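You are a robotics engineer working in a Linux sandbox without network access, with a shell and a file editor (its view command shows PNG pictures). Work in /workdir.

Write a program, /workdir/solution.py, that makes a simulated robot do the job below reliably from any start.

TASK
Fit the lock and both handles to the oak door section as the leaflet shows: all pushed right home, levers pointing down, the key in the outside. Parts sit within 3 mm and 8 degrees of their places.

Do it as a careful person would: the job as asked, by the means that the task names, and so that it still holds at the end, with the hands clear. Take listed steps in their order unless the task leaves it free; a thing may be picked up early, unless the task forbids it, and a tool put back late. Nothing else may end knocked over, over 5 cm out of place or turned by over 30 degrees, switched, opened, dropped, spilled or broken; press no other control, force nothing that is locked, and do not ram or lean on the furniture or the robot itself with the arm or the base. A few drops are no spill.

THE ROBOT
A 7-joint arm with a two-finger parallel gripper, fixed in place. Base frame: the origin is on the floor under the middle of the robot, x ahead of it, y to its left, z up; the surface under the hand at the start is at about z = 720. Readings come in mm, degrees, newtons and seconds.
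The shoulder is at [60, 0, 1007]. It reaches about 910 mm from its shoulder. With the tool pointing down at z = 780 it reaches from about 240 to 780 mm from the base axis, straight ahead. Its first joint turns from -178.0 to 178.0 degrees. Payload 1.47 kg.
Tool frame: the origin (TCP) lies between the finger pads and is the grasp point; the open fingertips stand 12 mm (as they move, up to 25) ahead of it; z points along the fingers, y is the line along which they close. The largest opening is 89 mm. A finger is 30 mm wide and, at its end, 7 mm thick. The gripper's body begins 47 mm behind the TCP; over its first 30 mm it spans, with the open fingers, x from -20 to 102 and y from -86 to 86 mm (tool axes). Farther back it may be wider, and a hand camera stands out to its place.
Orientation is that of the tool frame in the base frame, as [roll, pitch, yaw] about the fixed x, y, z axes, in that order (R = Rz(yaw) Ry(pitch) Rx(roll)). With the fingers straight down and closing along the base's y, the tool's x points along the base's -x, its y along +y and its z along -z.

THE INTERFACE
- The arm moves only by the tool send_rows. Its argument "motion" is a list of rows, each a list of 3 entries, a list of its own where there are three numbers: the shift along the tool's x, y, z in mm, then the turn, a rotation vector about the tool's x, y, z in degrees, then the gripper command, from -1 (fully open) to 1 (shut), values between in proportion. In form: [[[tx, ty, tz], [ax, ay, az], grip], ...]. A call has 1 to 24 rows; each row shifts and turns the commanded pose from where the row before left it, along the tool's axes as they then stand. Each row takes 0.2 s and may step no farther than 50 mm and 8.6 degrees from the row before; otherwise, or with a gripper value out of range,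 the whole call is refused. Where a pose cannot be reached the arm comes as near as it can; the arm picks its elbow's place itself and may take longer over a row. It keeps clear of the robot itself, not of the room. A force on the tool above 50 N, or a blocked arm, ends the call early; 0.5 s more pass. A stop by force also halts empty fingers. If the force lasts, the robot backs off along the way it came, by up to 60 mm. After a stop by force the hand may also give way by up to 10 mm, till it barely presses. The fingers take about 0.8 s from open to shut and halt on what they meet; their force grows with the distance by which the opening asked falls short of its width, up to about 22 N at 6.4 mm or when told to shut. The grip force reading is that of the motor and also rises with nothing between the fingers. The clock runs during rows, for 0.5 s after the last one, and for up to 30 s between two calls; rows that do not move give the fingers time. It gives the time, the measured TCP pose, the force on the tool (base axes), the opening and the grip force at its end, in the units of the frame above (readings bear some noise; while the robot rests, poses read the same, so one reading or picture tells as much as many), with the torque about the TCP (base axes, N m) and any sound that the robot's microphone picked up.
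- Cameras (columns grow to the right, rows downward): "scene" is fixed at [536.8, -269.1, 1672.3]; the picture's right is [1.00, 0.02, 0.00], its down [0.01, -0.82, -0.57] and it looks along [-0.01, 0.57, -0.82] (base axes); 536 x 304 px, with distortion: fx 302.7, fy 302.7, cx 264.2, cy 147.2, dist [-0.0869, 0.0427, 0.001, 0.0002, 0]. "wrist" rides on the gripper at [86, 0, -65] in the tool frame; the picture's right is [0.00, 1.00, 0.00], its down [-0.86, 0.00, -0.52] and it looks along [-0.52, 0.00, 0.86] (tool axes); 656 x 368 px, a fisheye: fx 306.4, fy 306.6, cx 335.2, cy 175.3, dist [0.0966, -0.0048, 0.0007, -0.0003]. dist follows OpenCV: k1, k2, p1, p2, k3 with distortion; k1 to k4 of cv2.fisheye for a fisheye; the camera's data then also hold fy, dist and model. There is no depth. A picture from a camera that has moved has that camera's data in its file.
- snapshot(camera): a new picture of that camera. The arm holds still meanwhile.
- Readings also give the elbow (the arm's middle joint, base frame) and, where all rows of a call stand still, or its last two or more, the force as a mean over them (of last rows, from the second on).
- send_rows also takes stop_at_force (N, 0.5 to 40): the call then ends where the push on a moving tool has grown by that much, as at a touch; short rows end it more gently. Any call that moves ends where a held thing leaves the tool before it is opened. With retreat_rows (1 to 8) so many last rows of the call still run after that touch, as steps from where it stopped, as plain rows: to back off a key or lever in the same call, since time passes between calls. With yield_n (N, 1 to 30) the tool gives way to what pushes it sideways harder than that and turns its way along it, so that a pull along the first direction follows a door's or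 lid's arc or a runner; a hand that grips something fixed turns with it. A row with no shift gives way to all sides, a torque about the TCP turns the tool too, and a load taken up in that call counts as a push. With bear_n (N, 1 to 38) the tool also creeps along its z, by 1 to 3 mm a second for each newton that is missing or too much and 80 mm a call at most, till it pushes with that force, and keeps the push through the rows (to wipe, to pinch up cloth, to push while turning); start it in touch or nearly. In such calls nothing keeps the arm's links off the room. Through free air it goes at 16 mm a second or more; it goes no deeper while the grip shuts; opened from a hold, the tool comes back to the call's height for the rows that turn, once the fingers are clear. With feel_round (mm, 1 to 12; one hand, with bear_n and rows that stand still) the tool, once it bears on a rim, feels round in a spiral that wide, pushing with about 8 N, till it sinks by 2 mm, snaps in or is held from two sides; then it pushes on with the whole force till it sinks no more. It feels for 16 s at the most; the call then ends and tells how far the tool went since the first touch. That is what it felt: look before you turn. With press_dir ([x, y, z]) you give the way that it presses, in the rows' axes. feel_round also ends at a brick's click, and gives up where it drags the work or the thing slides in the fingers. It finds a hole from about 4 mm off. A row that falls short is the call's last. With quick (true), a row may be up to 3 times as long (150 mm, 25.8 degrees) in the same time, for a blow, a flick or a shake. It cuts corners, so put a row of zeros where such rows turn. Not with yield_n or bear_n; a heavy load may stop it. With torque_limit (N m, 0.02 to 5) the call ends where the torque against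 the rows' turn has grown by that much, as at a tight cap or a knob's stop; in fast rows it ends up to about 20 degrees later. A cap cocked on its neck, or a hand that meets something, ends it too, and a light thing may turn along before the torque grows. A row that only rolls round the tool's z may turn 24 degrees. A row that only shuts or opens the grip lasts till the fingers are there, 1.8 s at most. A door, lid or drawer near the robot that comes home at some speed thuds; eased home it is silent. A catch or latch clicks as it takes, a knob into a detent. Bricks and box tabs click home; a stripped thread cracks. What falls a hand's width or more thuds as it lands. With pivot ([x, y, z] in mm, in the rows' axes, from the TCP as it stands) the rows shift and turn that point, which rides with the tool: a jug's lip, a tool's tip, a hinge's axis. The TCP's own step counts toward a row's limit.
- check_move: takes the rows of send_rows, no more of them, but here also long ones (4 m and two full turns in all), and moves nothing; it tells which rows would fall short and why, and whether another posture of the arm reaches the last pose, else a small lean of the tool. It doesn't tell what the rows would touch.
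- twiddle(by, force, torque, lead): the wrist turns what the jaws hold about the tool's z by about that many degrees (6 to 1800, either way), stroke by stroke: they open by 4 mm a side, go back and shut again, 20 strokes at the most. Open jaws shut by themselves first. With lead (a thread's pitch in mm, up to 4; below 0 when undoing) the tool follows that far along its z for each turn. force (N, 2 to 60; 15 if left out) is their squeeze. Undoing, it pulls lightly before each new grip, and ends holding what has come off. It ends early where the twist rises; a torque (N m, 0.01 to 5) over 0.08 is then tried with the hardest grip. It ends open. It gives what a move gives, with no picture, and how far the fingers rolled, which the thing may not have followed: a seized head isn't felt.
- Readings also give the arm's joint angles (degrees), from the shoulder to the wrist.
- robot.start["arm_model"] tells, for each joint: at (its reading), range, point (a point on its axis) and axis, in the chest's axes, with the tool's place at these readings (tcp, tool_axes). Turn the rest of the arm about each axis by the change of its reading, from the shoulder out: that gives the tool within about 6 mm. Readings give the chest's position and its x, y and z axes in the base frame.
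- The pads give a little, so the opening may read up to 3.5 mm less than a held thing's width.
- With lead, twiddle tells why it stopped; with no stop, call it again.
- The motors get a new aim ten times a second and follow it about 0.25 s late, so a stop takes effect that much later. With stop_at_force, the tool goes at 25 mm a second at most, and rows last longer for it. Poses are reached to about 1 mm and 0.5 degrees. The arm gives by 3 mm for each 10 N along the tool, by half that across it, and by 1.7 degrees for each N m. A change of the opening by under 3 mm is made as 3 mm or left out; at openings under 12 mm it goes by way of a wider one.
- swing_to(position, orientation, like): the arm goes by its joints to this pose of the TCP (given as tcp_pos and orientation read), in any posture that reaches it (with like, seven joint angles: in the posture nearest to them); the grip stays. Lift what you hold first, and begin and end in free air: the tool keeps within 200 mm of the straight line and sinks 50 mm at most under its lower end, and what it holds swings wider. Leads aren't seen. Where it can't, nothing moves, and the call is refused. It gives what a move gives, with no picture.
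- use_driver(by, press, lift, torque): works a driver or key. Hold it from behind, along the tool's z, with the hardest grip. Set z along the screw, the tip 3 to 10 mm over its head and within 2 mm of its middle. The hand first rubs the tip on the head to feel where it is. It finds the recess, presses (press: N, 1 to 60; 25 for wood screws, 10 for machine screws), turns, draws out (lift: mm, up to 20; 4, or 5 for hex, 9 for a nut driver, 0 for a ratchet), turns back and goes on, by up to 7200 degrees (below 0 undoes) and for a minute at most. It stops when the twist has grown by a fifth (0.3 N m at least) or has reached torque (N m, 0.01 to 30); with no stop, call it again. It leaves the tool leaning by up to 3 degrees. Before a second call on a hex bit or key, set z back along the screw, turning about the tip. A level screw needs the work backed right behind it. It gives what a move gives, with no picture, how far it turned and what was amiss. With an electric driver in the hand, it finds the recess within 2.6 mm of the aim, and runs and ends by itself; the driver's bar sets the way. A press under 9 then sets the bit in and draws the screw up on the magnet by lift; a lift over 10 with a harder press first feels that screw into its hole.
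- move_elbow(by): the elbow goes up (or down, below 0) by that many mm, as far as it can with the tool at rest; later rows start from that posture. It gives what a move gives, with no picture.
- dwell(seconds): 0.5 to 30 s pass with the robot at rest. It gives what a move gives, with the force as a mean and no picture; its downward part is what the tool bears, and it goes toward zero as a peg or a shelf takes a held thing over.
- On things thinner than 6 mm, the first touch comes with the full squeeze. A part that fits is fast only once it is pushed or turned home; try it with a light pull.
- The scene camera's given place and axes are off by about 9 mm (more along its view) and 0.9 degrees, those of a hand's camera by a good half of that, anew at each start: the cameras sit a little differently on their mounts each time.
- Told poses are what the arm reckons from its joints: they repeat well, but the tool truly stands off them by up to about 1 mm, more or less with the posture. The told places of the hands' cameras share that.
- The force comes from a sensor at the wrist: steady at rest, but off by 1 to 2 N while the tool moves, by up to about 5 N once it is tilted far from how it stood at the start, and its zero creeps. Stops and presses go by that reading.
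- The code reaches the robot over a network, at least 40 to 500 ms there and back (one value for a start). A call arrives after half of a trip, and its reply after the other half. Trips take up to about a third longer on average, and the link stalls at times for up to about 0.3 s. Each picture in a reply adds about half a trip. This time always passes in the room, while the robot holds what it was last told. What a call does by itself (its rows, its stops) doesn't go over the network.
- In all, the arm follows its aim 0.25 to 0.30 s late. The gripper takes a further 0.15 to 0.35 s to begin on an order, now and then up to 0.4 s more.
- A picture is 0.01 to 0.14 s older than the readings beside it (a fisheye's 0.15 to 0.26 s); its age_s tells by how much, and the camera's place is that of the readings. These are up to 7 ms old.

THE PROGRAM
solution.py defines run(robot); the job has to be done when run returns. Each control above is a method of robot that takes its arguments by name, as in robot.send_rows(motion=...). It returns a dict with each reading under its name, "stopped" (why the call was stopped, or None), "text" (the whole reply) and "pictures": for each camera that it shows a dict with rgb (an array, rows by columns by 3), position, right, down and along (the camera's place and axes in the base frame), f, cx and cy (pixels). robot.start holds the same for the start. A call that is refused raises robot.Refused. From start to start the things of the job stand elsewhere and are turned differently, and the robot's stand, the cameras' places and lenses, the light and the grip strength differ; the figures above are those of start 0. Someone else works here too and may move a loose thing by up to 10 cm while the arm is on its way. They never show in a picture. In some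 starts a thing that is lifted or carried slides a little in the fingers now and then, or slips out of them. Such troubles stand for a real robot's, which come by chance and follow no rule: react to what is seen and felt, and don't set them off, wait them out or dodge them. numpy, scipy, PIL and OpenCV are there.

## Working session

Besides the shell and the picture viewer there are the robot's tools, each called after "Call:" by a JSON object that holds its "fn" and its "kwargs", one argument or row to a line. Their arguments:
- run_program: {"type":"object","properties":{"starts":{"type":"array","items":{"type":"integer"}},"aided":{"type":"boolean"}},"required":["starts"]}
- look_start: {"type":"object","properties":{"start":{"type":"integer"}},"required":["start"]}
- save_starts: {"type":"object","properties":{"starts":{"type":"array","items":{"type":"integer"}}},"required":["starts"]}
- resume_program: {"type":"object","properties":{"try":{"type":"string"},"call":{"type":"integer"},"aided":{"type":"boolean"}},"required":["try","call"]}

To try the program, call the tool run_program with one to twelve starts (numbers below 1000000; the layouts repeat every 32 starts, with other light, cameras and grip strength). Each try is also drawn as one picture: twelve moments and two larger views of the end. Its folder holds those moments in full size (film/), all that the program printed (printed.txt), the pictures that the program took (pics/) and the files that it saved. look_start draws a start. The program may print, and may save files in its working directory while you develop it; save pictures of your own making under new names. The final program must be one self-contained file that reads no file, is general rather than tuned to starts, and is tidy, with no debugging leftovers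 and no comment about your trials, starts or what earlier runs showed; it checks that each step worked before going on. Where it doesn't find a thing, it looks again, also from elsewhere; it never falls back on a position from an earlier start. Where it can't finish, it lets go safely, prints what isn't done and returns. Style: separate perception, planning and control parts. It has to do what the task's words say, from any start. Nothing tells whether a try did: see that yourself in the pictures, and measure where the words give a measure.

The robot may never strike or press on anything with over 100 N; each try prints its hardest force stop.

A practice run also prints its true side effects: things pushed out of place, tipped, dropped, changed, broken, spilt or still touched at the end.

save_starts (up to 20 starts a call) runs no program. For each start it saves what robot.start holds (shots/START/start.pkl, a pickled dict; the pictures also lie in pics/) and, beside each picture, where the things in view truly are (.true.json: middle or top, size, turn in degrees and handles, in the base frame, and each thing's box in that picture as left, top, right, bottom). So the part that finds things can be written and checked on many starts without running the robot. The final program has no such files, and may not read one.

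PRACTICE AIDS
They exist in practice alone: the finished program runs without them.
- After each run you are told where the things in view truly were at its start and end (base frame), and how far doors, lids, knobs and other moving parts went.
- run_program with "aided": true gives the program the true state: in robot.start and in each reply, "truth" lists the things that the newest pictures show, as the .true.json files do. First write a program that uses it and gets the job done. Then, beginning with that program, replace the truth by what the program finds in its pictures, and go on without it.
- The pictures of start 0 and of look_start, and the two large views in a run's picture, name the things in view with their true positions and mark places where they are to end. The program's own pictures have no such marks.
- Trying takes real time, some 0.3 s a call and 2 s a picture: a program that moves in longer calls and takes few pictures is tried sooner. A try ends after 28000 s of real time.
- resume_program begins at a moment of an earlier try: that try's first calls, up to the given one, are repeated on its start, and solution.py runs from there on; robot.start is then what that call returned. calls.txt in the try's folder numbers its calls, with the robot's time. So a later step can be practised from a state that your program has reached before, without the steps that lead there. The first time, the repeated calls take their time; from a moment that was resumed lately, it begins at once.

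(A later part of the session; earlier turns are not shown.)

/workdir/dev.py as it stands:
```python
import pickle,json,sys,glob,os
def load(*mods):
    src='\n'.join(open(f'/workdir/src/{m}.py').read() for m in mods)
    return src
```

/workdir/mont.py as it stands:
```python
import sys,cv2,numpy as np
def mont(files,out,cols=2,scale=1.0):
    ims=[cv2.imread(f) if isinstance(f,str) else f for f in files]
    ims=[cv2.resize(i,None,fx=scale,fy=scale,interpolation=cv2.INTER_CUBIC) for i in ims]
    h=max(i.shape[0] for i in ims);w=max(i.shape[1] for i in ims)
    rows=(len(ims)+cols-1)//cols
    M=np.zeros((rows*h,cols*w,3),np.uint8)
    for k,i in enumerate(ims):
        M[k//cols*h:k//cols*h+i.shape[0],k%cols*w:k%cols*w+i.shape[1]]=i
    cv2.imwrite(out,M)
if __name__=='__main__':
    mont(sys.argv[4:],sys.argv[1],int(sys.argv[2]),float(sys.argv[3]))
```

```bash
cd /workdir && cat src/kinds.py src/scene.py src/kin.py
```

```text
class Kind:
    """A kind of thing: its shape, how it may lie, and where it belongs in the door.

    twins are turns that leave the shape as it is, doubts are moves after which it looks much the same.
    """

    def __init__(self, name, shape, attitudes=(np.eye(4),), twins=(), doubts=(), homes=(), holders=None):
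        self.name, self.shape, self.attitudes, self.doubts, self.homes = name, shape, attitudes, doubts, homes
        self.twins, self.holders = [np.eye(4), *twins], holders or {}

    @cached_property
    def rests(self):
        return resting(self.shape, self.attitudes, np.clip(600 / self.shape.radius, 5, 15))


def both_faces(home):
    """A home on the door's outside, and the one opposite."""
    return [home, shift(home[:3, 3] * (1, -1, 1)) @ turn(Z, 180)]


def either_way(axis, *lengths):
    return [shift(sign * length * axis) for length in lengths for sign in (-1, 1)]


def common_holders(row):
    """Poses, on a board, of parts in the holders that both boards have."""
    return {LEVER: [shift(-105, row, 115) @ turn(Z, a) @ shift(0, 46.6, 0) for a in range(0, 360, 15)],
            PLATE: [shift(20, row, 25.4) @ turn(Z, a) for a in (0, 180)],
            ROSE: [shift(110, row, 25.4) @ turn(Z, a) @ shift(0, 4.9, 0) for a in (0, 180)]}


LOCK = Kind("lock", lock_shape(), [np.eye(4), turn(X, 86.5), turn(X, -86.5)], doubts=[turn(Z, 180)], homes=[np.eye(4)])
CYLINDER = Kind("cylinder", cylinder_shape(), [turn(Y, -8)], [turn(X, 180)], homes=[shift(-30, 0, -50)])
SPINDLE = Kind("spindle", spindle_shape(), doubts=either_way(Y, 5), homes=[shift(36, 0, -50)],
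               twins=[turn(Z, a) @ turn(Y, b) for a in (0, 180) for b in (0, 90, 180, 270)][1:])
PLATE = Kind("keyhole plate", plate_shape(), [turn(X, 90), *(turn(Y, a) for a in range(-90, 91, 45))], [turn(X, 180)],
             [turn(Y, a) for a in range(45, 360, 45)], [shift(-38, -27, -50), shift(-38, 27, -50) @ turn(X, 180)])
ROSE = Kind("rose", rose_shape(), [turn(X, 90), turn(X, -60), *(turn(Y, a) for a in range(0, 180, 45))], [turn(Y, 180)],
            [shift(0, -9.8, 0) @ turn(Z, 180), *(turn(Y, a) for a in range(30, 180, 30))], both_faces(shift(36, -22, -50)))
LEVER = Kind("lever", lever_shape(), [turn(Y, 90), turn(Y, -90)], homes=both_faces(shift(36, -32, -50)),
             doubts=either_way(Y, 7) + either_way(Z, 7, 15))
KEY = Kind("key", key_shape(), [np.eye(4), turn(Y, 180)], doubts=[turn(Y, 180)], homes=[shift(-32, -33, -50)])
PARTS = LOCK, LEVER, CYLINDER, SPINDLE, KEY, PLATE, ROSE       # the easiest to tell apart come first

DOOR = Kind("door", door_shape(), doubts=[turn(Z, 180), *either_way(X, 12, 24)])
BOARDS = (Kind("lock board", lock_board_shape(),
               holders={**common_holders(-45), LOCK: [shift(30, 50, 74) @ turn(Z, a) for a in (0, 180)]}),
          Kind("cylinder board", cylinder_board_shape(),
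               holders={**common_holders(45), CYLINDER: [shift(48.1, -40, 22.8)], SPINDLE: [shift(115, -30, 18.4)],
                        KEY: [shift(-35, -26.7, 18.6)]}))
LEAFLETS = tuple(Kind("leaflet", leaflet_shape(*size), doubts=either_way(Y, 12, 25)) for size in ((235, 236), (193, 265)))


class Item(Thing):
    """A thing of a known kind, with how well the last pictures bore it out, and its home once it is fitted."""

    def __init__(self, kind, T):
        super().__init__(kind.shape, T)
        self.kind, self.support, self.home = kind, 0.0, None
# =============================================================================
# Perception: what stands where
# =============================================================================

BENCH_HEIGHT = 720.0                # roughly; the door's foot tells it better
SURE = 0.38                         # the least support with which a thing counts as seen
SEATED = (2, 2, 0.4, 3, 3, 4)        # how far a part in a holder may be from where the holder has it
BENCH_CELL = 10.0
REACH = 880.0                       # nothing farther from the base axis can be picked up


def best_of(items):
    return max(items, key=lambda item: item.support, default=None)


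class Scene:
    """The door, the bench top, and the things that have been found."""

    def __init__(self):
        self.door, self.items, self.bench, self.walls = None, [], np.zeros((0, 3)), []

    def without(self, *items):
        return [item for item in self.items if item not in items]

    def of(self, *kinds):
        return [item for item in self.items if item.kind in kinds]

    @property
    def foot(self):
        """The door's frame, lowered to the bench."""
        return self.door.T @ shift(0, 0, -DOOR_HEIGHT)

    @property
    def height(self):
        return BENCH_HEIGHT if self.door is None else self.foot[2, 3]

    def fitted(self):
        return [item for item in self.items if item.home is not None]

    def lift_needed(self, part):
        """How far the part has to rise to be clear of a holder."""
        return 75.0 if part.kind is LEVER and part.T[2, 2] > 0.7 else 45.0

    def free_spots(self, part, count):
        """Points of the bench, apart from each other, with the most room round them for the part."""
        points = self.bench[::7]
        radius = np.linalg.norm(points[:, :2], axis=1)
        room = np.min([cdist(points[:, :2], apply(item.T, item.shape.outline[::3])[:, :2]).min(1) for item in self.without(part)], 0)
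        inland = (cdist(points, self.bench) < part.shape.radius + 25).sum(1) * BENCH_CELL ** 2 / (np.pi * (part.shape.radius + 25) ** 2)
        worth, spots = np.minimum(room, part.shape.radius + 70) + 200 * inland - 0.25 * np.abs(radius - 520), []
        for _ in range(count):
            spots.append(points[np.argmax(worth)])
            worth[np.linalg.norm(points - spots[-1], axis=1) < 90] = -np.inf
        return spots

    def weigh(self, item, pictures, others, give=None):
        """Fit the item to the pictures that show it best, and note their support."""
        large = item.shape.radius > 150
        views = best_pictures(item.centre[None], pictures, others, 8 if large else 5)[0]
        if views:
            fit([item], views, others, give or ((20, 20, 6, 1, 1, 10) if large else (10, 10, 4, 8, 8, 12)),
                (12, 6, 3) if large else (8, 4, 2.5))
        item.support = support(item, views, others) * min(1, 0.6 + 0.2 * len(views)) if views else 0.0
        return item

    def polish(self, item, pictures, others, give=None):
        """Weigh the item, and its look-alike poses too; it takes the best of them."""
        self.weigh(item, pictures, others, give)
        for _ in range(3):
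            rivals = [self.weigh(Item(item.kind, item.T @ doubt), pictures, others, give) for doubt in item.kind.doubts]
            rival = best_of(rival for rival in rivals if rival.support > item.support + 0.01 and self.has_room(rival, others))
            if rival is None:
                break
            item.T, item.support = rival.T, rival.support
        return item

    def seek(self, kind, spots, pictures, others):
        """The best borne out thing of this kind near the spots that is clear of the others, or None."""
        for picture in pictures:
            picture.explain(others)
        found = [self.weigh(Item(kind, T), pictures, others) for T in search(kind.shape, kind.rests, spots, pictures, others)]
        found = sorted((item for item in found if self.has_room(item, others)), key=lambda item: -item.support)
        found = [self.polish(item, pictures, others) for item in found[:4] if item.support > found[0].support - 0.1]
        return best_of(item for item in found if self.has_room(item, others))

    def has_room(self, item, others):
        outline = apply(item.T, item.shape.outline)
        middle = outline[np.linalg.norm(outline - item.centre, axis=1) < 45]
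        sunk = item.kind in PARTS and np.any(middle[:, 2] < self.foot[2, 3] - 5)
        return not sunk and all(item.clearance(other, 0) > -6 for other in others)

    def find_door(self, spots, pictures):
        door = self.seek(DOOR, spots, pictures, [])
        if door is not None and door.support > 0.25:
            self.door, self.items = door, [door]
        return self.door is not None

    def calibrate(self, pictures):
        """Fix the door's pose and the camera's place on the hand together."""
        for _ in range(2):
            self.polish(self.door, pictures, [])
            fit([self.door], pictures, [], (10, 10, 10, 1, 1, 5), (10, 6, 4, 2.5, 2), mount_give=(6, 6, 6, 1, 1, 1))
        self.door.support = support(self.door, pictures)

    def map_bench(self, pictures):
        """Find the points round the door where the pictures show bare bench top."""
        steps = np.arange(-700, 701, BENCH_CELL)
        local = np.array([(a, b, 0) for a, b in itertools.product(steps, steps)])
        points = apply(self.foot, local)
        tones = np.array([np.where(picture.visible(points, self.items)[:, None],
                                   picture.sample(picture.project(points)[None])[0], np.nan) for picture in pictures])
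        hues = np.dstack([np.log(tones[..., :1] + 15) / 15, tones[..., 1:] / (tones[..., :1] + 15)])
        usual = np.nanmedian(hues[:, self.door.shape.solids[2].distance(local - DOOR_HEIGHT * Z) < 60], (0, 1))
        votes = (np.abs(hues - usual).max(2) < 0.06).sum(0)
        bare = (votes > 0.6 * np.isfinite(tones[..., 0]).sum(0)).reshape(len(steps), -1).astype(np.uint8)
        bare = cv2.morphologyEx(bare, cv2.MORPH_OPEN, np.ones((3, 3)))
        patches = cv2.connectedComponents(cv2.dilate(bare, np.ones((5, 5))))[1] * bare
        self.bench = points[patches.ravel() == np.bincount(patches[patches > 0]).argmax()]
        self.put_up_walls()

    def put_up_walls(self):
        """Bar the room beside the bench, which hasn't been looked at."""
        local = apply(inv(self.foot), self.bench)
        self.walls = [Thing(Shape().box(local[:, 0].min() + 100, 600, y, y + side * 60, 0, 600, edges=False), self.foot)
                      for side, y in ((-1, local[:, 1].min() - 80), (1, local[:, 1].max() + 80))]

    def resting_spots(self, centre, radius):
        """Spots round the centre, on the bench and on the boards, near which a part could lie."""
        spots = spots_round(np.r_[centre[:2], self.foot[2, 3]], radius)
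        spots = spots[np.linalg.norm(spots[:, :2], axis=1) < REACH]
        on_bench = np.array([np.any(np.abs(self.bench - spot).max(1) < CELL) for spot in spots])
        on_board = np.array([any(board.distance(spot[None], CELL) < CELL / 2 for board in self.of(DOOR, *BOARDS)) for spot in spots])
        return np.r_[spots[on_bench], spots[on_board] + BOARD_THICKNESS * Z]

    def lacks(self, kind):
        return len(self.of(kind)) < max(1, len(kind.homes))

    def keep(self, item, least=SURE):
        if item is not None and item.support > least:
            self.items.append(item)
        return item in self.items

    def find_missing(self, pictures, centre, radius):
        """Search these pictures for all that isn't known: boards, leaflets, parts in their holders, loose parts."""
        for kind in filter(self.lacks, BOARDS + LEAFLETS):
            self.keep(self.seek(kind, spots_round(np.r_[centre[:2], self.foot[2, 3]], radius + 100), pictures, self.items), 0.48)
        if not len(self.bench):
            self.map_bench(pictures)
        for board in self.of(*BOARDS):
            for kind, poses in board.kind.holders.items():
                if self.lacks(kind):
                    held = [self.weigh(Item(kind, board.T @ T), pictures, self.items, SEATED) for T in poses]
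                    best = self.polish(best_of(held), pictures, self.items, SEATED)
                    self.keep(best if self.has_room(best, self.without(board)) else None)
        for kind in PARTS:
            while self.lacks(kind) and self.keep(self.seek(kind, self.resting_spots(centre, radius), pictures, self.items), 0.3):
                pass
# =============================================================================
# Planning: the arm's postures
# =============================================================================


class Kinematics:
    """The arm's joint chain, worked for many postures at once."""

    def __init__(self, start):
        model, chest = start["arm_model"], np.array(start["chest position"], float)
        self.zero = np.array(model["at"], float)
        self.low, self.high = np.array(model["range"], float).T
        self.points = chest + np.array(model["point"], float)
        self.axes = unit(model["axis"])
        axes = np.array(model["tool_axes"], float)
        self.tool = frame(chest + np.array(model["tcp"], float), axes[0], axes[2])
        self.shoulder = self.points[0]

    def forward(self, q):
        """Tool poses, and each joint's point and axis, for postures q (n x 7)."""
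        angles = np.radians(np.atleast_2d(q) - self.zero)
        R, t = np.tile(np.eye(3), (len(angles), 1, 1)), np.zeros((len(angles), 3))
        points, axes = [], []
        for point, axis, angle in zip(self.points, self.axes, angles.T):
            points.append(R @ point + t)
            axes.append(R @ axis)
            K = np.cross(np.eye(3), axis)
            R = R @ (np.eye(3) + np.sin(angle)[:, None, None] * K + (1 - np.cos(angle))[:, None, None] * (K @ K))
            t = points[-1] - R @ point
        T = np.tile(np.eye(4), (len(angles), 1, 1))
        T[:, :3, :3], T[:, :3, 3] = R @ self.tool[:3, :3], R @ self.tool[:3, 3] + t
        return T, np.stack(points, 1), np.stack(axes, 1)

    def seed(self, T):
        """Elbow-up postures that face the poses T."""
        wrist = T[:, :3, 3] - 247 * T[:, :3, 2] - self.shoulder
        q = np.tile([0.0, 20, 0, 75, 0, 75, 0], (len(T), 1))
        q[:, 0] = np.degrees(np.arctan2(wrist[:, 1], wrist[:, 0]))
        base = self.forward(q)[0]
        swing = Rotation.from_matrix(base[:, :3, :3].transpose(0, 2, 1) @ T[:, :3, :3]).as_quat()
        q[:, 6] = np.clip(wrap(2 * np.degrees(np.arctan2(swing[:, 2], swing[:, 3]))), -165, 165)
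        return q

    def inverse(self, T, q=None, rounds=40):
        """Postures for the poses T with the elbow kept up, and whether each pose is reached."""
        T = np.asarray(T).reshape(-1, 4, 4)
        q = self.seed(T) if q is None else np.array(np.broadcast_to(q, (len(T), 7)))
        for _ in range(rounds):
            now, points, axes = self.forward(q)
            miss = np.c_[(T[:, :3, 3] - now[:, :3, 3]) / 300,
                         Rotation.from_matrix(T[:, :3, :3] @ now[:, :3, :3].transpose(0, 2, 1)).as_rotvec()]
            if np.abs(miss).max() < 2e-4 and np.abs(q[:, 2]).max() < 1:
                break
            J = np.concatenate([np.cross(axes, now[:, None, :3, 3] - points) / 300, axes], 2).transpose(0, 2, 1)
            pull = np.zeros_like(q)
            pull[:, 2] = -0.3 * np.radians(q[:, 2])
            rest = miss - (J @ pull[:, :, None])[:, :, 0]
            step = pull + (J.transpose(0, 2, 1) @ np.linalg.solve(J @ J.transpose(0, 2, 1) + 4e-4 * np.eye(6),
                                                                 rest[:, :, None]))[:, :, 0]
            step *= np.minimum(1, 0.35 / np.abs(step).max(1, keepdims=True).clip(1e-9))
            q = np.clip(q + np.degrees(step), self.low + 3, self.high - 3)
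        return q, (np.linalg.norm(miss[:, :3], axis=1) < 0.004) & (np.linalg.norm(miss[:, 3:], axis=1) < 0.005)
```

```bash
cd /workdir && cat src/grips.py src/plan.py; cat t33.py lab.py
```

```text
# =============================================================================
# Planning: ways to hold each kind of part, and how it goes into the door
# =============================================================================

PAD_HALF = 15.0
CAMERA_PLACE = np.array([86.0, 0, -65])


class Contact:
    """Where the pads touch a part: along a line on either side of a point, on flat or on round faces."""

    def __init__(self, point, closing, line, length, width, flat):
        self.point, self.closing, self.line = np.array(point, float), closing, line
        self.length, self.width, self.flat = length, width, flat

    def grips(self, approach, leans, offsets, depths, cost=0.0, exact=True):
        """Grips whose pads cover enough of the line: turned about the closing axis, moved sideways, and more or less deep."""
        spots = np.linspace(-0.5, 0.5, 21)[:, None] * self.length * self.line
        spots = spots + np.array([-1, 1])[:, None, None] * (0 if self.flat else 2.5) * np.cross(self.closing, self.line)
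        for lean, offset, depth in itertools.product(leans, offsets, depths):
            ahead = apply(turn(self.closing, lean), approach)
            side = unit(np.cross(self.closing, ahead))
            covered = np.all((np.abs(spots @ side - offset) < PAD_HALF - 0.5) & (spots @ ahead < depth - 0.3), 0)
            cover = covered.mean() * self.length / min(self.length, 24)
            place = self.point + offset * side - (fingertip(self.width) - depth) * ahead
            for sign in (1, -1) if cover > 0.55 else ():
                yield Grip(self, frame(place, sign * side, ahead), cost + 2 * max(0, 1 - cover) + max(0, 7 - depth) / 15, exact)

    def seated(self, held):
        """The part's pose in the tool frame once the pads have centred and squared it."""
        axis = held[:3, :3] @ (self.closing if self.flat else self.line)
        square = np.sign(axis[1]) * Y if self.flat else unit(axis * (1, 0, 1))
        point, swing = apply(held, self.point), np.cross(axis, square)
        return shift(point * (1, 0, 1)) @ turn(unit(swing), np.degrees(np.linalg.norm(swing))) @ shift(-point) @ held


class Grip:
    """The tool's pose in a part's frame. Only exact grips serve to fit the part; the others just move it."""

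    def __init__(self, contact, tool, cost=0.0, exact=True):
        self.contact, self.tool, self.cost, self.exact, self.width = contact, tool, cost, exact, contact.width


def lock_grips():
    for x in (0, -15, 12):
        faceplate = Contact((x, 0, -1.2), Y, X, 60, 22, True)
        yield from faceplate.grips(-Z, range(-45, 46, 15), [0], [8], abs(x) / 30)
        for skew in (-12, -7, 7, 12):
            yield from faceplate.grips(apply(turn(X, skew), -Z), (-15, 0, 15), [0], [8], abs(x) / 30 + abs(skew) / 8, False)
        for approach in (Y, -Y):
            yield from Contact((x, 0, -37), Z, X, 60, 74, True).grips(approach, (-12, 0, 12), [0], (2, 4), abs(x) / 30, False)


def cylinder_grips():
    for approach, end in itertools.product((Z, -Z), (-1, 1)):
        contact = Contact((-8.2, end * 22.8, 0), X, Y, 20, 32.8, False)
        yield from contact.grips(approach, range(-30, 31, 10), (-7, -4.5, 0, 4.5, 7), (3, 4, 6))


def spindle_grips():
    for roll in (0, 90, 180, 270):
        closing, approach = apply(turn(Y, roll), [X, -Z])
        yield from Contact((0, 0, 0), closing, Y, 60, 7.8, True).grips(approach, range(-33, 34, 11), [0], (2.5, 7))


def disc_grips(middle):
    for roll in range(0, 360, 10):
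        closing, approach = apply(turn(Y, roll), [X, -Z])
        contact = Contact((0, middle, 0), closing, Y, 9.7, 49.4, False)
        yield from contact.grips(approach, range(-75, 76, 15), (-10.5, -9, 0, 9, 10.5), (1.5, 4, 7))


def lever_grips():
    for y in (-40, -36, -44):
        yield from Contact((0, y, 0), X, Y, 36, 18.6, True).grips(-Z, range(-30, 31, 10), [0], (20, 12), abs(y + 40) / 20)
    for z, roll in itertools.product((-38, -30, -48), (-30, -15, 0, 15, 30, 150, 165, 180, 195, 210)):
        closing, approach = apply(turn(Z, roll), [Y, -X])
        contact = Contact((0, -46.6, z), closing, Z, 60, 18.2, False)
        yield from contact.grips(approach, (-45, -30, -15), (-8, 0, 8), (3.5, 5), abs(z + 38) / 25, False)


def key_grips():
    for approach in (Z, -Z):
        yield from Contact((0, -13.5, 0), X, Y, 16, 24.8, True).grips(approach, range(-30, 31, 10), (-5, 5), (2.5, 7))


class Fitting:
    """How a kind of part goes into the door, along entry in its own frame.

    It first meets something when depth short of home. It may be let go when most_short from home and
    pushed on, with the fingers open by straddle, at its back. anchor is the part that it goes on or into.
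    """

    def __init__(self, grips, depth, most_short, back, straddle=0, anchor=None, entry=Y):
        self.source, self.depth, self.most_short, self.back = grips, depth, most_short, np.array(back, float)
        self.straddle, self.anchor, self.entry = straddle, anchor, entry

    @cached_property
    def grips(self):
        return list(self.source)

    @cached_property
    def final_grips(self):
        """Exact grips; where the part goes in from the side, those whose camera stays on that side."""
        return [grip for grip in self.grips if grip.exact and (self.entry[2] or
                (apply(grip.tool, CAMERA_PLACE) - grip.contact.point) @ self.entry < 10)]


FITTINGS = {LOCK: Fitting(lock_grips(), 74, 22, (12, 0, 0), entry=-Z),
            CYLINDER: Fitting(cylinder_grips(), 55, 16, (-8, -32.8, 0)),
            SPINDLE: Fitting(spindle_grips(), 77, 44, (0, -54.9, 0)),
            PLATE: Fitting(disc_grips(0), 10.6, 3, (0, -4.8, 0), 37, CYLINDER),
            ROSE: Fitting(disc_grips(-4.9), 33, 4, (0, -9.8, 0), 24),
            LEVER: Fitting(lever_grips(), 23, 3, (0, -58.3, 0), anchor=SPINDLE),
            KEY: Fitting(key_grips(), 25.4, 2, (0, -26.9, 0), anchor=CYLINDER)}
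STEPS = (LOCK,), (CYLINDER, SPINDLE), (PLATE, ROSE), (LEVER,), (KEY,)      # the leaflet's order
# =============================================================================
# Planning: free paths, views, and how to move a part
# =============================================================================

ARM_RADIUS = 58.0
APPROACH = 60.0                     # length of the straight way to and from a grip
LEAST_GAP = 0.9
REGRIP_COST = 3.0


def raised(T, offset):
    """The pose moved by this offset in the base frame."""
    return shift(offset) @ T


def steepness(poses):
    """The angles between the tool's z and straight down."""
    return np.degrees(np.arccos(np.clip(-poses[..., 2, 2], -1, 1)))


def in_steps(A, B, length, angle):
    """Poses from A, left out, to B in even steps that are no larger than these."""
    count = max(1, int(np.ceil(np.max(np.divide(gap_between(A, B), (length, angle))))))
    return [blend(A, B, k / count) for k in range(1, count + 1)]


class Site:
    """A place for a part, reached straight along way; it meets something from depth short of it on."""

    def __init__(self, T, way=-Z, depth=0.0, cost=0.0, home=None):
        self.T, self.way, self.depth, self.cost, self.home = T, way, depth, cost, home


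class Stance:
    """The tool's pose where it takes or leaves a part, and the way by which the open hand comes or goes."""

    def __init__(self, tool, away, opening, cost, short=0.0):
        self.tool, self.away, self.opening, self.cost, self.short = tool, away, opening, cost, short


class Move:
    """A part taken with a grip and left at a site."""

    def __init__(self, grip, take, site, leave, cost):
        self.grip, self.take, self.site, self.leave, self.cost = grip, take, site, leave, cost


class Planner:
    """Finds ways for the arm among the things of the scene."""

    def __init__(self, kinematics, mount, scene):
        self.kinematics, self.mount, self.scene = kinematics, mount, scene
        column = Shape().prism(arc((0, 0), 80, count=13)[:-1], -270, 80).prism(arc((0, 0), 175, count=13)[:-1], -400, -264)
        self.body = Thing(column, shift(kinematics.shoulder))

    def obstacles(self, *left_out):
        return [*self.scene.without(*left_out), *self.scene.walls]

    def postures(self, poses, near=None):
        """Postures for the poses, and whether the arm takes them with ease."""
        q, reached = self.kinematics.inverse(np.array(poses), near)
        return q, reached & (q[:, 1] > -32) & (np.abs(q[:, 2]) < 60) & (q[:, 5] > 12) & (np.abs(q[:, 6]) < 170)

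    def gap(self, tool, opening, obstacles, limit, q=None, load=None):
        """The least gap, up to limit, from the obstacles and the bench to the hand, the arm and the load."""
        hand = Thing(hand_shape(round(opening)), tool)
        for thing in [hand] if load is None else [hand, Thing(load[0], tool @ load[1])]:
            limit = min(limit, apply(thing.T, thing.shape.outline)[:, 2].min() - self.scene.height)
            for obstacle in (*obstacles, self.body):
                limit = thing.clearance(obstacle, limit) if limit > -1 else limit
        if q is not None and limit > -1:
            joints = self.kinematics.forward(q)[1][0]
            axis = np.r_[np.linspace(joints[3], joints[5], 9), np.linspace(joints[5], joints[6], 3)]
            limit = min([limit, axis[:, 2].min() - self.scene.height - ARM_RADIUS]
                        + [obstacle.distance(axis, ARM_RADIUS + limit) - ARM_RADIUS for obstacle in obstacles])
        return limit

    # ---- paths ----

    def route(self, start, q, goal, opening, obstacles, load=None):
        """Tool poses that lead freely from start, in posture q, to the goal; None if there are none."""
        end, reached = self.postures([goal])
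        heights = self.scene.height + np.array([0, 130, 200, 270, 340, 420])
        for pull, height in itertools.product((0, 70, 160), heights) if reached[0] else ():
            tops = [self.drawn_in(raised(T, max(0, height - T[2, 3]) * Z), pull) for T in (start, goal)]
            ends, reached = self.postures(tops, [q, end[0]])
            if reached.all():
                sweep = np.linspace(*ends, int(np.abs(ends[1] - ends[0]).max() / 3) + 2)
                middle = list(self.kinematics.forward(sweep)[0])
                poses = [*in_steps(start, tops[0], 20, 5), *middle[1:-1], tops[1], *in_steps(tops[1], goal, 20, 5)]
                if self.is_free(poses, opening, obstacles, load):
                    return poses
        return None

    def drawn_in(self, T, pull):
        outward = (T[:3, 3] - self.kinematics.shoulder) * (1, 1, 0)
        return raised(T, -np.clip(np.linalg.norm(outward) - 420, 0, pull) * unit(outward))

    def is_free(self, poses, opening, obstacles, load):
        """Whether a path keeps clear of everything, the more so the farther it is from its ends."""
        run = np.cumsum([0] + [np.dot(gap_between(A, B), (1, 1.5)) for A, B in zip(poses, poses[1:])])
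        needs = np.clip(0.15 * np.minimum(run, run[-1] - run) - 1, -0.5, 20)
        q, reached = self.postures(poses)
        order = np.argsort(np.arange(len(poses)) * 0.618 % 1)
        return all(self.gap(poses[k], opening, obstacles, needs[k], q[k] if reached[k] else None, load) >= needs[k] for k in order)

    # ---- views ----

    def viewpoint(self, target, side, slant, distance):
        """The tool's pose from which the camera sees the target just clear of the fingers.

        The camera stands towards the heading side from the target, slant degrees off the vertical.
        """
        sight = self.mount.T[:3, :3] @ apply(turn(X, 8), Z)
        T = frame((0, 0, 0), level(side), -Z) @ turn(Y, np.degrees(np.arctan2(-sight[0], sight[2])) - slant)
        return raised(T, target - apply(T, self.mount.T[:3, 3] + distance * sight))

    def views(self, target, options, opening, least_gap=25):
        """Of the options (side, slant, distance), in their order, the tool poses that are reached and free."""
        poses = [self.viewpoint(target, *option) for option in options]
        for T, q, reached in zip(poses, *self.postures(poses)):
            if reached and self.gap(T, opening, self.obstacles(), least_gap, q) >= least_gap:
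                yield T

    def views_round(self, item, opening, count):
        """Tool poses for close looks at the item from different sides."""
        options = itertools.product(range(0, 360, 30), (8, 25, 40), (210, 270))
        points, others = apply(item.T, item.shape.points), self.scene.without(item)
        poses = list(self.views(item.centre, list(options), opening, 35))
        eyes = np.array([apply(T, self.mount.T[:3, 3]) for T in poses]).reshape(-1, 3)
        shown = np.array([1 - np.any([other.hides(eye, points) for other in others], 0).mean() for eye in eyes])
        worth, chosen = 3 * shown - np.linalg.norm(eyes - item.centre, axis=1) / 200, []
        for _ in range(min(count, len(poses))):
            spread = cdist(unit(eyes - item.centre), unit(eyes[chosen] - item.centre)).min(1, initial=0.9)
            chosen.append(np.argmax(worth + 2 * spread))
        chosen.sort(key=lambda k: wrap(heading(poses[k][:, 0]) - heading(item.centre)))
        return [poses[k] for k in chosen]

    # ---- moving parts ----

    def stance(self, tool, q, part, width, openings, obstacles):
        """The best way for the open hand to or from a part that it holds with the tool at this pose."""
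        tight = self.gap(tool, width, obstacles, 4, q)
        best = None
        for opening, away in itertools.product(openings, (-tool[:3, 2], Z)) if tight > LEAST_GAP else ():
            opening, gap = min(opening, FULL_OPENING), tight
            poses = [raised(tool, length * away) for length in (0, 8, 20, 38, APPROACH)]
            for T in poses:
                if gap > LEAST_GAP:
                    gap = Thing(hand_shape(round(opening)), T).clearance(part, self.gap(T, opening, obstacles, gap))
            cost = (4 - gap) / 2.5 + (openings[0] - opening) / 30
            if gap > LEAST_GAP and (best is None or cost < best.cost - 0.05):
                top, reached = self.postures(poses[-1:], q)
                if reached[0] and self.gap(poses[-1], opening, obstacles, 3, top[0]) >= 3:
                    best = Stance(tool, away, opening, cost)
            if best is not None and gap >= tight - 0.1:
                break
        return best

    def taking(self, part, grip, obstacles):
        tool = part.T @ grip.tool
        lifted = raised(tool, self.scene.lift_needed(part) * Z)
        q, reached = self.postures([tool, lifted])
        if reached.all() and all(self.gap(blend(tool, lifted, share), grip.width, obstacles, 1) >= 1 for share in (0.3, 0.6, 1)):
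            return self.stance(tool, q[0], part, grip.width, (grip.width + 16, grip.width + 9), obstacles)
        return None

    def leaving(self, kind, grip, site, q, obstacles):
        most_short = FITTINGS[kind].most_short if site.home is not None else 0
        for short in np.arange(max(0, most_short - 24), most_short + 0.1, 1.0):
            T = raised(site.T, -short * site.way)
            if short == most_short or self.gap(T @ grip.tool, grip.width, obstacles, 1.5) >= 1.5:
                stance = self.stance(T @ grip.tool, q, Thing(kind.shape, T), grip.width, (grip.width + 9,), obstacles)
                break
        way_in = [raised(site.T @ grip.tool, -length * site.way) for length in np.linspace(short + 4, site.depth + 20, 4)]
        if stance is None or any(self.gap(T, grip.width, obstacles, 1) < 1 for T in way_in) or not self.postures(way_in, q)[1].all():
            return None
        stance.short, stance.cost = short, stance.cost + short / max(most_short, 1)
        return stance

    def best_move(self, part, sites, grips, left_out, held=False, onward=None):
        """The cheapest way to bring the part to one of the sites; onward tells the cost from a site on."""
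        obstacles, tools = self.obstacles(left_out), np.array([grip.tool for grip in grips])
        corners = np.concatenate([solid.corners for solid in hand_shape(round(grips[0].width)).solids[6:]])

        def strain(poses):
            clear = (poses[..., 2, :3] @ corners.T).min(-1) + poses[..., 2, 3] > self.scene.height
            return np.where(clear & (steepness(poses) < 100), (steepness(poses) / 45) ** 2, np.inf)

        costs = np.array([grip.cost for grip in grips]) + (0 if held else strain(part.T @ tools))
        usable = np.flatnonzero(np.isfinite(costs))
        if not held and len(usable):
            usable = usable[self.postures(part.T @ tools[usable])[1]]
        ends = np.array([site.T for site in sites]).reshape(-1, 1, 4, 4) @ tools[usable]
        costs = costs[usable] + strain(ends) + np.array([site.cost for site in sites])[:, None]
        order = [np.unravel_index(k, costs.shape) for k in np.argsort(costs, None)[:min(np.isfinite(costs).sum(), 6000)]]
        take = lru_cache(None)(lambda grip: None if held else self.taking(part, grip, obstacles))
        best, patience = None, 30
        for first in range(0, len(order), 200):
            batch = order[first:first + 200]
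            for k, q, reached in zip(batch, *self.postures([ends[k] for k in batch])):
                site, grip = sites[k[0]], grips[usable[k[1]]]
                if best is not None and (costs[k] > best.cost or patience == 0):
                    return best
                if reached and (held or take(grip)) and np.isfinite(rest := onward(site) if onward else 0):
                    leave = self.leaving(part.kind, grip, site, q, obstacles)
                    patience -= best is not None
                    cost = np.inf if leave is None else costs[k] + leave.cost + (0 if held else take(grip).cost)
                    if np.isfinite(cost) and (best is None or cost + rest < best.cost + best.onward):
                        best = Move(grip, take(grip), site, leave, cost)
                        best.onward = rest
        return best

    def homes(self, kind):
        """The sites in the door that still lack a part of this kind."""
        fitting, taken = FITTINGS[kind], [item.home for item in self.scene.of(kind)]
        poses = [(k, self.scene.door.T @ home, twin) for k, home in enumerate(kind.homes) if k not in taken for twin in kind.twins]
        through = len(kind.homes) == 1 and len(kind.twins) > 1
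        return [Site(T @ twin, (T @ twin if through else T)[:3, :3] @ fitting.entry, fitting.depth, home=k) for k, T, twin in poses]

    def stations(self, part):
        """Sites where the part can be set down to be taken anew."""
        kind, others, sites = part.kind, self.scene.without(part), []
        for board in self.scene.of(*BOARDS) if kind in (LOCK, LEVER) else ():
            sites += [Site(board.T @ T, depth=58 if kind is LEVER else 28) for T in board.kind.holders.get(kind, ())]
        if kind is LOCK and not self.scene.fitted():
            sites += [Site(self.scene.door.T @ shift(0, 0, 6.5) @ turn(Z, a) @ turn(X, b) @ shift(0, 0, 35), cost=1.0)
                      for a in (0, 180) for b in (-90, 90)]
        upright = resting(kind.shape, [kind.attitudes[0] if kind in (LEVER, CYLINDER) else np.eye(4)], 30)
        upright = [T @ twin for T in upright for twin in kind.twins[:2]]
        for spot in self.scene.free_spots(part, 3):
            sites += [Site(shift(spot) @ T, cost=1.5 if kind in (LOCK, LEVER) else 0) for T in upright]
        return [site for site in sites if all(Thing(kind.shape, site.T).clearance(other, 6) >= 6
                                              for other in others if other.kind in PARTS + LEAFLETS)]

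    def next_move(self, part, grip=None):
        """The part's next move on its way into the door, or None; grip is the one in which it is held by now."""
        fitting, homes, held = FITTINGS[part.kind], self.homes(part.kind), grip is not None
        finals = fitting.final_grips if not held else [grip] * grip.exact
        direct = self.best_move(part, homes, finals, part, held) if finals else None
        if direct is not None and (held or direct.cost < REGRIP_COST + 1):
            return direct

        @lru_cache(None)
        def onward(site):
            move = self.best_move(Item(part.kind, site.T), homes, fitting.final_grips, part)
            return np.inf if move is None else move.cost

        stations, grips = self.stations(part), [grip] if held else fitting.grips
        detour = self.best_move(part, stations, grips, part, held, onward)
        if direct is not None and (detour is None or direct.cost < detour.cost + detour.onward + REGRIP_COST):
            return direct
        return detour or self.best_move(part, stations, grips, part, held)
from lab import *
def desc(m,sc):
    if m is None: return 'NONE'
    f=lambda T:f"{steepness(T):.0f}/{wrap(heading(T[:,0])-heading(T[:3,3]-KIN.shoulder)):.0f}"
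    return f"{'HOME%d'%m.site.home if m.site.home is not None else 'st'+str(apply(inv(sc.foot),m.site.T[:3,3]).round())} c{m.cost:.1f} g{m.grip.cost:.1f} take {f(m.take.tool)} {m.take.cost:.1f} leave {f(m.leave.tool)} {m.leave.cost:.1f} sh{m.leave.short:.0f}"
if __name__=='__main__':
  for run in sys.argv[1:]:
    sc,M=undump(f'runs/{run}/scene.pkl'); pl=Planner(KIN,Mount(M),sc); print(run)
    for step in STEPS:
      for kind in step:
        for part in sc.of(kind):
            o=[]
            for k in range(3):
                t0=time.time(); m=pl.next_move(part); o.append(desc(m,sc)+f' [{time.time()-t0:.0f}s]')
                if m is None: break
                part.T=m.site.T; part.home=m.site.home
                if part.home is not None: break
            print('  ',kind.name[:5],' -> '.join(o),flush=True)
from dev import *
import time
from mont import mont
MODS=['geo','shape','models','cam','fit','kinds','scene','kin','grips','plan']
exec(load(*MODS))
np.set_printoptions(suppress=True,linewidth=170,precision=2)
NOMINAL=twist([86.2,0,-64.3,-24.38,-24.35,87.6])
def pictures(run,mount=None):
    S=pickle.load(open(f'runs/{run}/shots.pkl','rb')); m=Mount(NOMINAL.copy() if mount is None else mount)
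    return [Picture(s,s['T'],s['width'],m) for s in S],S
def draw(p,things,scale=2,crop=None,others=(),label=''):
    im=cv2.resize(np.ascontiguousarray(p.rgb[:,:,::-1]),None,fx=scale,fy=scale,interpolation=cv2.INTER_CUBIC)
    for t in things:
        e=Edges(p,t,list(things)+list(others),2)
        if not len(e.points): continue
        w,tr=e.misses(1.0)
        for o,k in zip(e.origin,tr):
            cv2.circle(im,tuple((((o+0.5)*scale-0.5)*16).astype(int)),16,(0,255,0) if k>0.35 else (0,0,255),-1,cv2.LINE_AA,4)
    if crop is not None: im=np.ascontiguousarray(im[int(max(0,crop[1])*scale):int(crop[3]*scale),int(max(0,crop[0])*scale):int(crop[2]*scale)])
    if label and im.size: cv2.putText(im,str(label),(4,16),0,0.55,(0,255,255),2)
    return im
def truths(S):
    seen={}
    for s in S:
        for t in s.get('truth') or []: seen[(t['name'],tuple(t['centre']))]=t
    return list(seen.values())

NAMES={'lock':'sash lock','cylinder':'lock cylinder','spindle':'square spindle','keyhole plate':'keyhole plate','rose':'lever rose','lever':'steel lever','key':'door key'}
def err(item,TR):
    return min([np.linalg.norm(item.centre-x['centre']) for x in TR if x['name']==NAMES.get(item.kind.name,item.kind.name)] or [-1])
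ALL={k.name+str(i):k for i,k in enumerate((DOOR,)+BOARDS+LEAFLETS+PARTS)}
def dump(sc,mount,f): pickle.dump(([( [n for n in ALL if ALL[n] is i.kind][0],i.T,i.support) for i in sc.items],sc.bench,mount.T),open(f,'wb'))
def undump(f):
    it,b,M=pickle.load(open(f,'rb')); sc=Scene(); sc.bench=b
    for n,T,s in it: i=Item(ALL[n],T); i.support=s; sc.items.append(i)
    sc.door=sc.items[0]; sc.put_up_walls(); return sc,M

KIN=Kinematics(pickle.load(open('/workdir/shots/0/start.pkl','rb')))
```

```bash
cd /workdir && cat src/xs.py src/xarm.py dev.py; cat t27.py; ls runs; export OMP_NUM_THREADS=1; (python3 t33.py 020_start11 020_start1 020_start5 > o1.txt 2>&1 &) ; timeout 550 python3 t33.py 020_start21 020_start23 020_start25 019_start3 > o2.txt 2>&1; cat o1.txt o2.txt
```

```text
import pickle
NOMINAL=twist([86.2,0,-64.3,-24.38,-24.35,87.6])
def reading(r): return pose(Rotation.from_euler('xyz',r['orientation'],degrees=True).as_matrix(),r['tcp_pos'])
def viewpoint(target,side,pitch,dist,up=8,roll=0):
    T=frame((0,0,0),level(side),-Z)@turn(X,roll)@turn(Y,31.1-pitch-up)
    C=T@NOMINAL
    d=C[:3,:3]@np.array([0,-np.sin(np.radians(up)),np.cos(np.radians(up))])
    T[:3,3]=np.array(target)-dist*d-C[:3,3]
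    return T
def run(robot):
    np.set_printoptions(suppress=True,linewidth=150)
    K=Kinematics(robot.start); shots=[]; P=[]; mount=Mount(NOMINAL.copy())
    def look(T,tag):
        q,ok=K.inverse(T)
        if not ok[0] or q[0,1]<-33: print('skip',tag,q.round()); return
        r=robot.swing_to(position=T[:3,3].tolist(),orientation=Rotation.from_matrix(T[:3,:3]).as_euler('xyz',degrees=True).tolist(),like=q[0].tolist())
        r=robot.send_rows(motion=[[[0,0,0],[0,0,0],-1]]); T=reading(r)
        s=robot.snapshot(camera='wrist'); c=dict(s['pictures']['wrist']); c.update(T=T,width=r['width'],truth=s.get('truth'),tag=tag); shots.append(c)
        P.append(Picture(c,T,r['width'],mount))
    base=K.shoulder*[1,1,0]+720*Z
    a0=np.clip(heading(np.array(robot.start['tcp_pos'])-base),0,50)
    for az in (55,25,-5): look(viewpoint(base+500*level(az),az,2,500),'find')
    door=door_shape(); spots=spots_round(base,700); spots=spots[np.linalg.norm(spots-base,axis=1)>300]
    c=[Thing(door,T) for s,T in search(door,resting(door,[np.eye(4)],7.5),spots,P,[],4)]
    for t in c: fit([t],P,reaches=(14,7,3))
    sup=[support(t,P) for t in c]; d=c[int(np.argmax(sup))]; yaw=heading(d.T[:,0]); print(np.round(sup,2),d.T[:3,3].round(),yaw)
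    if abs(wrap(yaw-heading(d.T[:3,3]-base)))>90: yaw+=180; print('FLIPPED')
    D=shift(d.T[0,3],d.T[1,3],720)@turn(Z,yaw)
    for y in (-340,-120,120,340): look(viewpoint(apply(D,(-70,y,0)),yaw,14,400),'near')
    for y in (340,120,-120,-340): look(viewpoint(apply(D,(150,y,0)),yaw,-14,410),'far')
    for k in (-1,1):
        for x,side,pitch,dist in ((-20,100,25,270),(20,65,50,230)):
            look(viewpoint(apply(D,(x,k*22,140)),yaw+k*side,pitch,dist),'door')
    pickle.dump(shots,open('shots.pkl','wb'))
import pickle, json
CAMERA = pose(np.c_[Y, np.cross(unit([-0.517,0,0.856]),Y), unit([-0.517,0,0.856])], (86.2,0,-64.2))
class Arm:
    def __init__(s,robot):
        s.r=robot; s.g=-1.0; s.take(robot.start); s.shots=[]; s.K=Kinematics(robot.start)
    def take(s,rep):
        s.rep=rep; s.T=pose(Rotation.from_euler('xyz',rep['orientation'],degrees=True).as_matrix(),rep['tcp_pos']); s.q=np.array(rep['joint angles'])
        s.f=np.array(rep['wrist_force']); return rep
    def rows(s,path,step=45,astep=8):
        out=[];A=s.T
        for B in path:
            d,a=gap_between(A,B); n=max(1,int(np.ceil(max(d/step,a/astep))))
            P=A
            for k in range(1,n+1):
                N=blend(A,B,k/n); t=untwist(inv(P)@N); out.append([t[:3].tolist(),t[3:].tolist(),s.g]); P=N
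            A=B
        return out
    def follow(s,path,step=45,astep=8,**kw):
        rows=s.rows(path,step,astep)
        for i in range(0,len(rows),24):
            s.take(s.r.send_rows(motion=rows[i:i+24],**kw))
            if s.rep['stopped']: print('stopped',s.rep['stopped'][:60]); break
    def go(s,T,safe=1030):
        A=s.T.copy(); A[2,3]=max(A[2,3],safe); B=T.copy(); B[2,3]=max(B[2,3],safe)
        qa,oa=s.K.inverse(A,s.q); qb,ob=s.K.inverse(B); qt,ot=s.K.inverse(T,qb)
        if not ot[0]: print('no ik',np.round(T[:3,3])); return False
        n=int(np.abs(qb-qa).max()/7)+1
        P=s.K.forward(qa+(qb-qa)*np.linspace(0,1,n+1)[:,None])[0]
        P[:,2,3]=np.maximum(P[:,2,3],safe-30)
        s.follow(list(P)+[T]); 
        if gap_between(s.T,T)[0]>1.5: s.follow([T])
        print('go',np.round(T[:3,3]),np.round(gap_between(s.T,T),1),np.round(s.q),np.round(qt[0]))
        return True
    def snap(s,tag=''):
        rep=s.r.snapshot(camera='wrist'); c=dict(rep['pictures']['wrist']); c.update(T=s.T.copy(),q=s.q,tag=tag,width=s.rep['width'],truth=rep.get('truth'),force=s.f); s.shots.append(c); return c
    def save(s): pickle.dump(s.shots,open('shots.pkl','wb'))
    def grip(s,g):
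        s.g=g; s.take(s.r.send_rows(motion=[[[0,0,0],[0,0,0],g]])); print('grip',g,s.rep['width'],s.rep['finger_force'])
def view(target,xdir,pitch,dist,up=10,roll=0):
    """tool with camera side toward heading xdir; the ray 'up' degrees above the optical axis hits target, 'pitch' from vertical"""
    tilt=pitch-31.1+up
    T=frame((0,0,0),level(xdir),-Z)@turn(X,roll)@turn(Y,-tilt)
    C=T@CAMERA
    d=C[:3,:3]@np.array([0,-np.sin(np.radians(up)),np.cos(np.radians(up))])
    T[:3,3]=np.array(target)-dist*d-C[:3,3]
    return T
def tip(w): return -31+np.sqrt(55**2-(w/2-9)**2)
def opening(w): return 1-2*w/88.8
def settle(a,T,n=4):
    for k in range(n):
        e=gap_between(a.T,T)
        if e[0]<0.35: break
        a.follow([T])
    print('  settle',k,np.round(untwist(inv(T)@a.T),2))
def push(a,d,force,ref,step=2,**kw):
    T=a.T.copy(); T[:3,3]+=d; a.follow([T],step=step,stop_at_force=force,**kw)
    print('  push',np.round(apply(inv(ref),a.T[:3,3]),1),'F',np.round(ref[:3,:3].T@a.f,1),'w',a.rep['width'],[l for l in a.rep['text'].split('\n') if 'sound' in l or 'felt' in l or 'hear' in l])
def still(a): a.take(a.r.dwell(seconds=0.5))
def up(T,h): return shift(0,0,h)@T
def arrive(a,T,back):
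    """reach T by a last move of some mm"""
    a.follow([shift(back*2)@T]); a.follow([shift(back)@T]); a.follow([T]); print('  arrive',np.round(untwist(inv(T)@a.T),2))
def hold(c,x,z,w,u=0,d=6,lean=0):
    T=frame(c,x,z)@turn(Y,lean)
    return T@shift(-u,0,-(tip(w)-d))
D=pose(position=(477.4,328.6,910.1))@turn(Z,45); v=D[:3,1]
L=pose(position=(323.6,567.8,728.6))@turn(Z,31.9)
C=pose(position=(693.3,80.2,728.6))@turn(Z,48.2)
def rep(a,tag):
    c=a.snap(tag); o=[]
    for t in c['truth']:
        p=apply(inv(D),t['centre'])
        if abs(p[2]+70)<50 and abs(p[1])<150 and t['name'] not in('sash lock','lock cylinder'): o.append(f"{t['name'][:8]} {np.round(p,1)} y{t.get('yaw')} t{t['tilt']}")
    print(tag,o)
import pickle,json,sys,glob,os
def load(*mods):
    src='\n'.join(open(f'/workdir/src/{m}.py').read() for m in mods)
    return src
from lab import *
for run in sys.argv[1:]:
    P,S=pictures(run); TR=truths(S); t0=time.time(); sc=Scene(); base=np.array([60,0,720.])
    sp=spots_round(base,700); sc.find_door(sp[np.linalg.norm(sp-base,axis=1)>300],P[:3]); s0=sc.door.support
    sc.calibrate(P); t1=time.time(); sc.find_missing(P,sc.door.centre,600)
    print(run[4:],f'door {s0:.2f} {sc.door.support:.2f} y{heading(sc.door.T[:,0]):.0f} t{t1-t0:.0f}+{time.time()-t1:.0f}',' '.join(f"{i.kind.name[:4]} {i.support:.2f}/{err(i,TR):.0f}"+('!!' if err(i,TR)>6 else '') for i in sc.items[1:] if i.kind in (LOCK,LEVER,ROSE,SPINDLE) or err(i,TR)>6),'N',len(sc.items),flush=True)
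    dump(sc,P[0].mount,f'runs/{run}/scene.pkl')
002_start1
004_start0
005_start0
006_start0
007_start0
008_start0
009_start0
010_start0
011_start0
012_start0
013_start0
014_start0
015_start1
016_start3
017_start3
018_start3
019_start3
020_start0
020_start1
020_start11
020_start2
020_start21
020_start23
020_start25
020_start5
020_start11
   lock st[ -0.  35. 197.] c2.0 g0.3 take 6/143 0.7 leave 0/-165 0.0 sh0 [3s] -> HOME0 c5.5 g0.0 take 90/8 0.1 leave 0/-166 1.4 sh11 [2s]
   cylin HOME0 c2.7 g0.4 take 2/-37 0.8 leave 0/-69 1.5 sh12 [4s]
   spind HOME0 c1.9 g0.0 take 12/-44 0.0 leave 11/98 1.8 sh40 [1s]
   keyho HOME1 c1.5 g0.2 take 2/-110 0.0 leave 0/-80 1.3 sh2 [2s]
   keyho HOME0 c1.5 g0.2 take 3/-42 0.0 leave 0/-69 1.3 sh2 [2s]
   rose HOME1 c1.4 g0.2 take 2/-143 0.0 leave 0/98 1.2 sh2 [2s]
   rose HOME0 c2.4 g0.5 take 13/-5 0.1 leave 25/-66 1.4 sh3 [2s]
   lever st[-130. -281.  123.] c4.2 g0.2 take 14/-131 1.1 leave 75/122 0.0 sh0 [7s] -> HOME0 c0.0 g0.0 take 0/-151 0.0 leave 0/-68 0.0 sh0 [0s]
   lever NONE [5s]
   key NONE [0s]
020_start1
   lock HOME0 c1.6 g0.0 take 15/-166 0.0 leave 15/-9 1.4 sh15 [0s]
   cylin HOME0 c2.1 g0.4 take 2/-63 0.2 leave 0/-96 1.5 sh12 [2s]
   spind HOME0 c1.9 g0.0 take 12/-68 0.0 leave 11/77 1.8 sh40 [1s]
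   keyho HOME0 c1.5 g0.2 take 3/-122 0.0 leave 0/-96 1.3 sh2 [1s]
   keyho HOME1 c1.5 g0.2 take 2/-74 0.0 leave 0/-104 1.3 sh2 [2s]
   rose HOME1 c4.5 g0.7 take 6/-109 0.5 leave 60/59 1.5 sh3 [11s]
   rose st[-151. -401.   25.] c0.3 g0.0 take 19/121 0.0 leave 18/88 0.0 sh0 [96s] -> HOME0 c1.4 g0.2 take 0/-93 0.0 leave 0/-95 1.2 sh2 [1s]
   lever HOME0 c0.0 g0.0 take 2/49 0.0 leave 0/-92 0.0 sh0 [0s]
   lever NONE [5s]
   key HOME0 c0.8 g0.0 take 5/-61 0.7 leave 0/-94 0.1 sh0 [1s]
020_start5
   lock HOME0 c1.4 g0.0 take 1/-25 0.0 leave 0/6 1.4 sh11 [1s]
   cylin HOME0 c2.3 g0.4 take 1/-62 0.5 leave 0/-79 1.5 sh12 [3s]
   spind NONE [4s]
   keyho HOME1 c1.5 g0.2 take 1/-108 0.0 leave 0/-88 1.3 sh2 [1s]
   keyho HOME0 c1.5 g0.2 take 1/-69 0.0 leave 0/-79 1.3 sh2 [1s]
   rose NONE [5s]
   rose HOME1 c1.4 g0.2 take 0/9 0.0 leave 0/92 1.2 sh2 [1s]
   lever st[-94. 214. 123.] c2.7 g0.5 take 25/-105 0.1 leave 60/-156 0.0 sh0 [6s] -> HOME0 c0.0 g0.0 take 0/114 0.0 leave 0/-78 0.0 sh0 [0s]
   lever st[-94. 214. 123.] c3.3 g0.5 take 23/-156 0.8 leave 60/-156 0.0 sh0 [4s] -> HOME1 c0.0 g0.0 take 0/114 0.0 leave 0/89 0.0 sh0 [0s]
   key HOME0 c0.5 g0.0 take 2/-60 0.3 leave 0/-78 0.1 sh0 [1s]
020_start21
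   lock st[  0. -35. 196.] c1.8 g0.3 take 6/142 0.4 leave 0/7 0.0 sh0 [2s] -> HOME0 c5.5 g0.0 take 90/14 0.1 leave 0/8 1.4 sh11 [1s]
   cylin HOME0 c3.0 g0.4 take 5/-45 1.2 leave 0/-76 1.5 sh12 [3s]
   spind HOME0 c2.0 g0.0 take 15/-50 0.0 leave 11/-78 1.8 sh40 [1s]
   keyho HOME1 c1.5 g0.2 take 3/-128 0.0 leave 0/-88 1.3 sh2 [2s]
   keyho HOME0 c1.5 g0.2 take 2/-51 0.0 leave 0/-76 1.3 sh2 [2s]
   rose st[211. 130.  25.] c0.3 g0.0 take 9/45 0.3 leave 10/-7 0.0 sh0 [90s] -> HOME0 c1.4 g0.2 take 0/-7 0.0 leave 0/-78 1.2 sh2 [1s]
   rose HOME1 c1.5 g0.2 take 17/155 0.0 leave 0/92 1.2 sh2 [1s]
   lever st[-160.  194.  123.] c3.3 g0.5 take 28/-83 0.7 leave 60/127 0.0 sh0 [8s] -> HOME0 c0.0 g0.0 take 0/40 0.0 leave 0/-74 0.0 sh0 [0s]
   lever NONE [5s]
   key HOME0 c0.7 g0.0 take 4/-40 0.6 leave 0/-74 0.1 sh0 [1s]
020_start23
   lock HOME0 c1.4 g0.0 take 0/158 0.0 leave 0/1 1.4 sh11 [0s]
   cylin HOME0 c2.2 g0.4 take 2/-62 0.3 leave 0/-84 1.5 sh12 [2s]
   spind HOME0 c2.0 g0.0 take 14/-66 0.0 leave 11/87 1.8 sh40 [1s]
   keyho HOME0 c1.9 g0.2 take 11/-108 0.4 leave 0/-84 1.3 sh2 [1s]
   keyho HOME1 c1.5 g0.2 take 1/-72 0.0 leave 0/-93 1.3 sh2 [2s]
   rose st[-191. -411.   25.] c0.0 g0.0 take 0/-47 0.0 leave 0/96 0.0 sh0 [37s] -> HOME0 c1.4 g0.2 take 0/-82 0.0 leave 0/-85 1.2 sh2 [1s]
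   rose HOME1 c3.1 g0.6 take 30/86 0.0 leave 30/86 1.6 sh3 [3s]
   lever NONE [5s]
   lever NONE [5s]
   key HOME0 c0.5 g0.0 take 4/-60 0.4 leave 0/-83 0.1 sh0 [1s]
020_start25
   lock HOME0 c1.4 g0.0 take 1/-13 0.0 leave 0/-159 1.4 sh11 [1s]
   cylin HOME0 c2.9 g0.4 take 4/-37 1.1 leave 0/-62 1.5 sh12 [2s]
   spind HOME0 c2.1 g0.3 take 8/-43 0.0 leave 0/-67 1.7 sh39 [0s]
   keyho HOME0 c1.5 g0.2 take 1/-98 0.0 leave 0/-62 1.3 sh2 [1s]
   keyho HOME1 c2.7 g0.4 take 13/139 0.9 leave 0/-73 1.3 sh2 [2s]
   rose NONE [5s]
   rose HOME0 c1.4 g0.2 take 1/-136 0.0 leave 0/-66 1.2 sh2 [1s]
   lever NONE [5s]
   lever NONE [4s]
   key HOME0 c0.7 g0.0 take 4/-32 0.6 leave 0/-61 0.1 sh0 [0s]
019_start3
   lock HOME0 c1.4 g0.0 take 1/-38 0.0 leave 0/8 1.4 sh11 [1s]
   cylin HOME0 c2.2 g0.4 take 1/-44 0.3 leave 0/-76 1.5 sh12 [2s]
   spind HOME0 c1.9 g0.0 take 14/-49 0.0 leave 11/92 1.8 sh40 [1s]
   keyho HOME1 c1.5 g0.2 take 0/-121 0.0 leave 0/-88 1.3 sh2 [1s]
   keyho HOME0 c1.6 g0.2 take 12/127 0.1 leave 0/-76 1.3 sh2 [1s]
   rose NONE [6s]
   rose HOME1 c1.4 g0.2 take 3/40 0.0 leave 0/92 1.2 sh2 [1s]
   lever NONE [4s]
   lever st[-136.  240.  123.] c3.1 g0.5 take 24/126 0.6 leave 60/93 0.0 sh0 [6s] -> HOME0 c0.0 g0.0 take 0/5 0.0 leave 0/-74 0.0 sh0 [0s]
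   key HOME0 c0.7 g0.0 take 4/-40 0.5 leave 0/-74 0.1 sh0 [0s]
```

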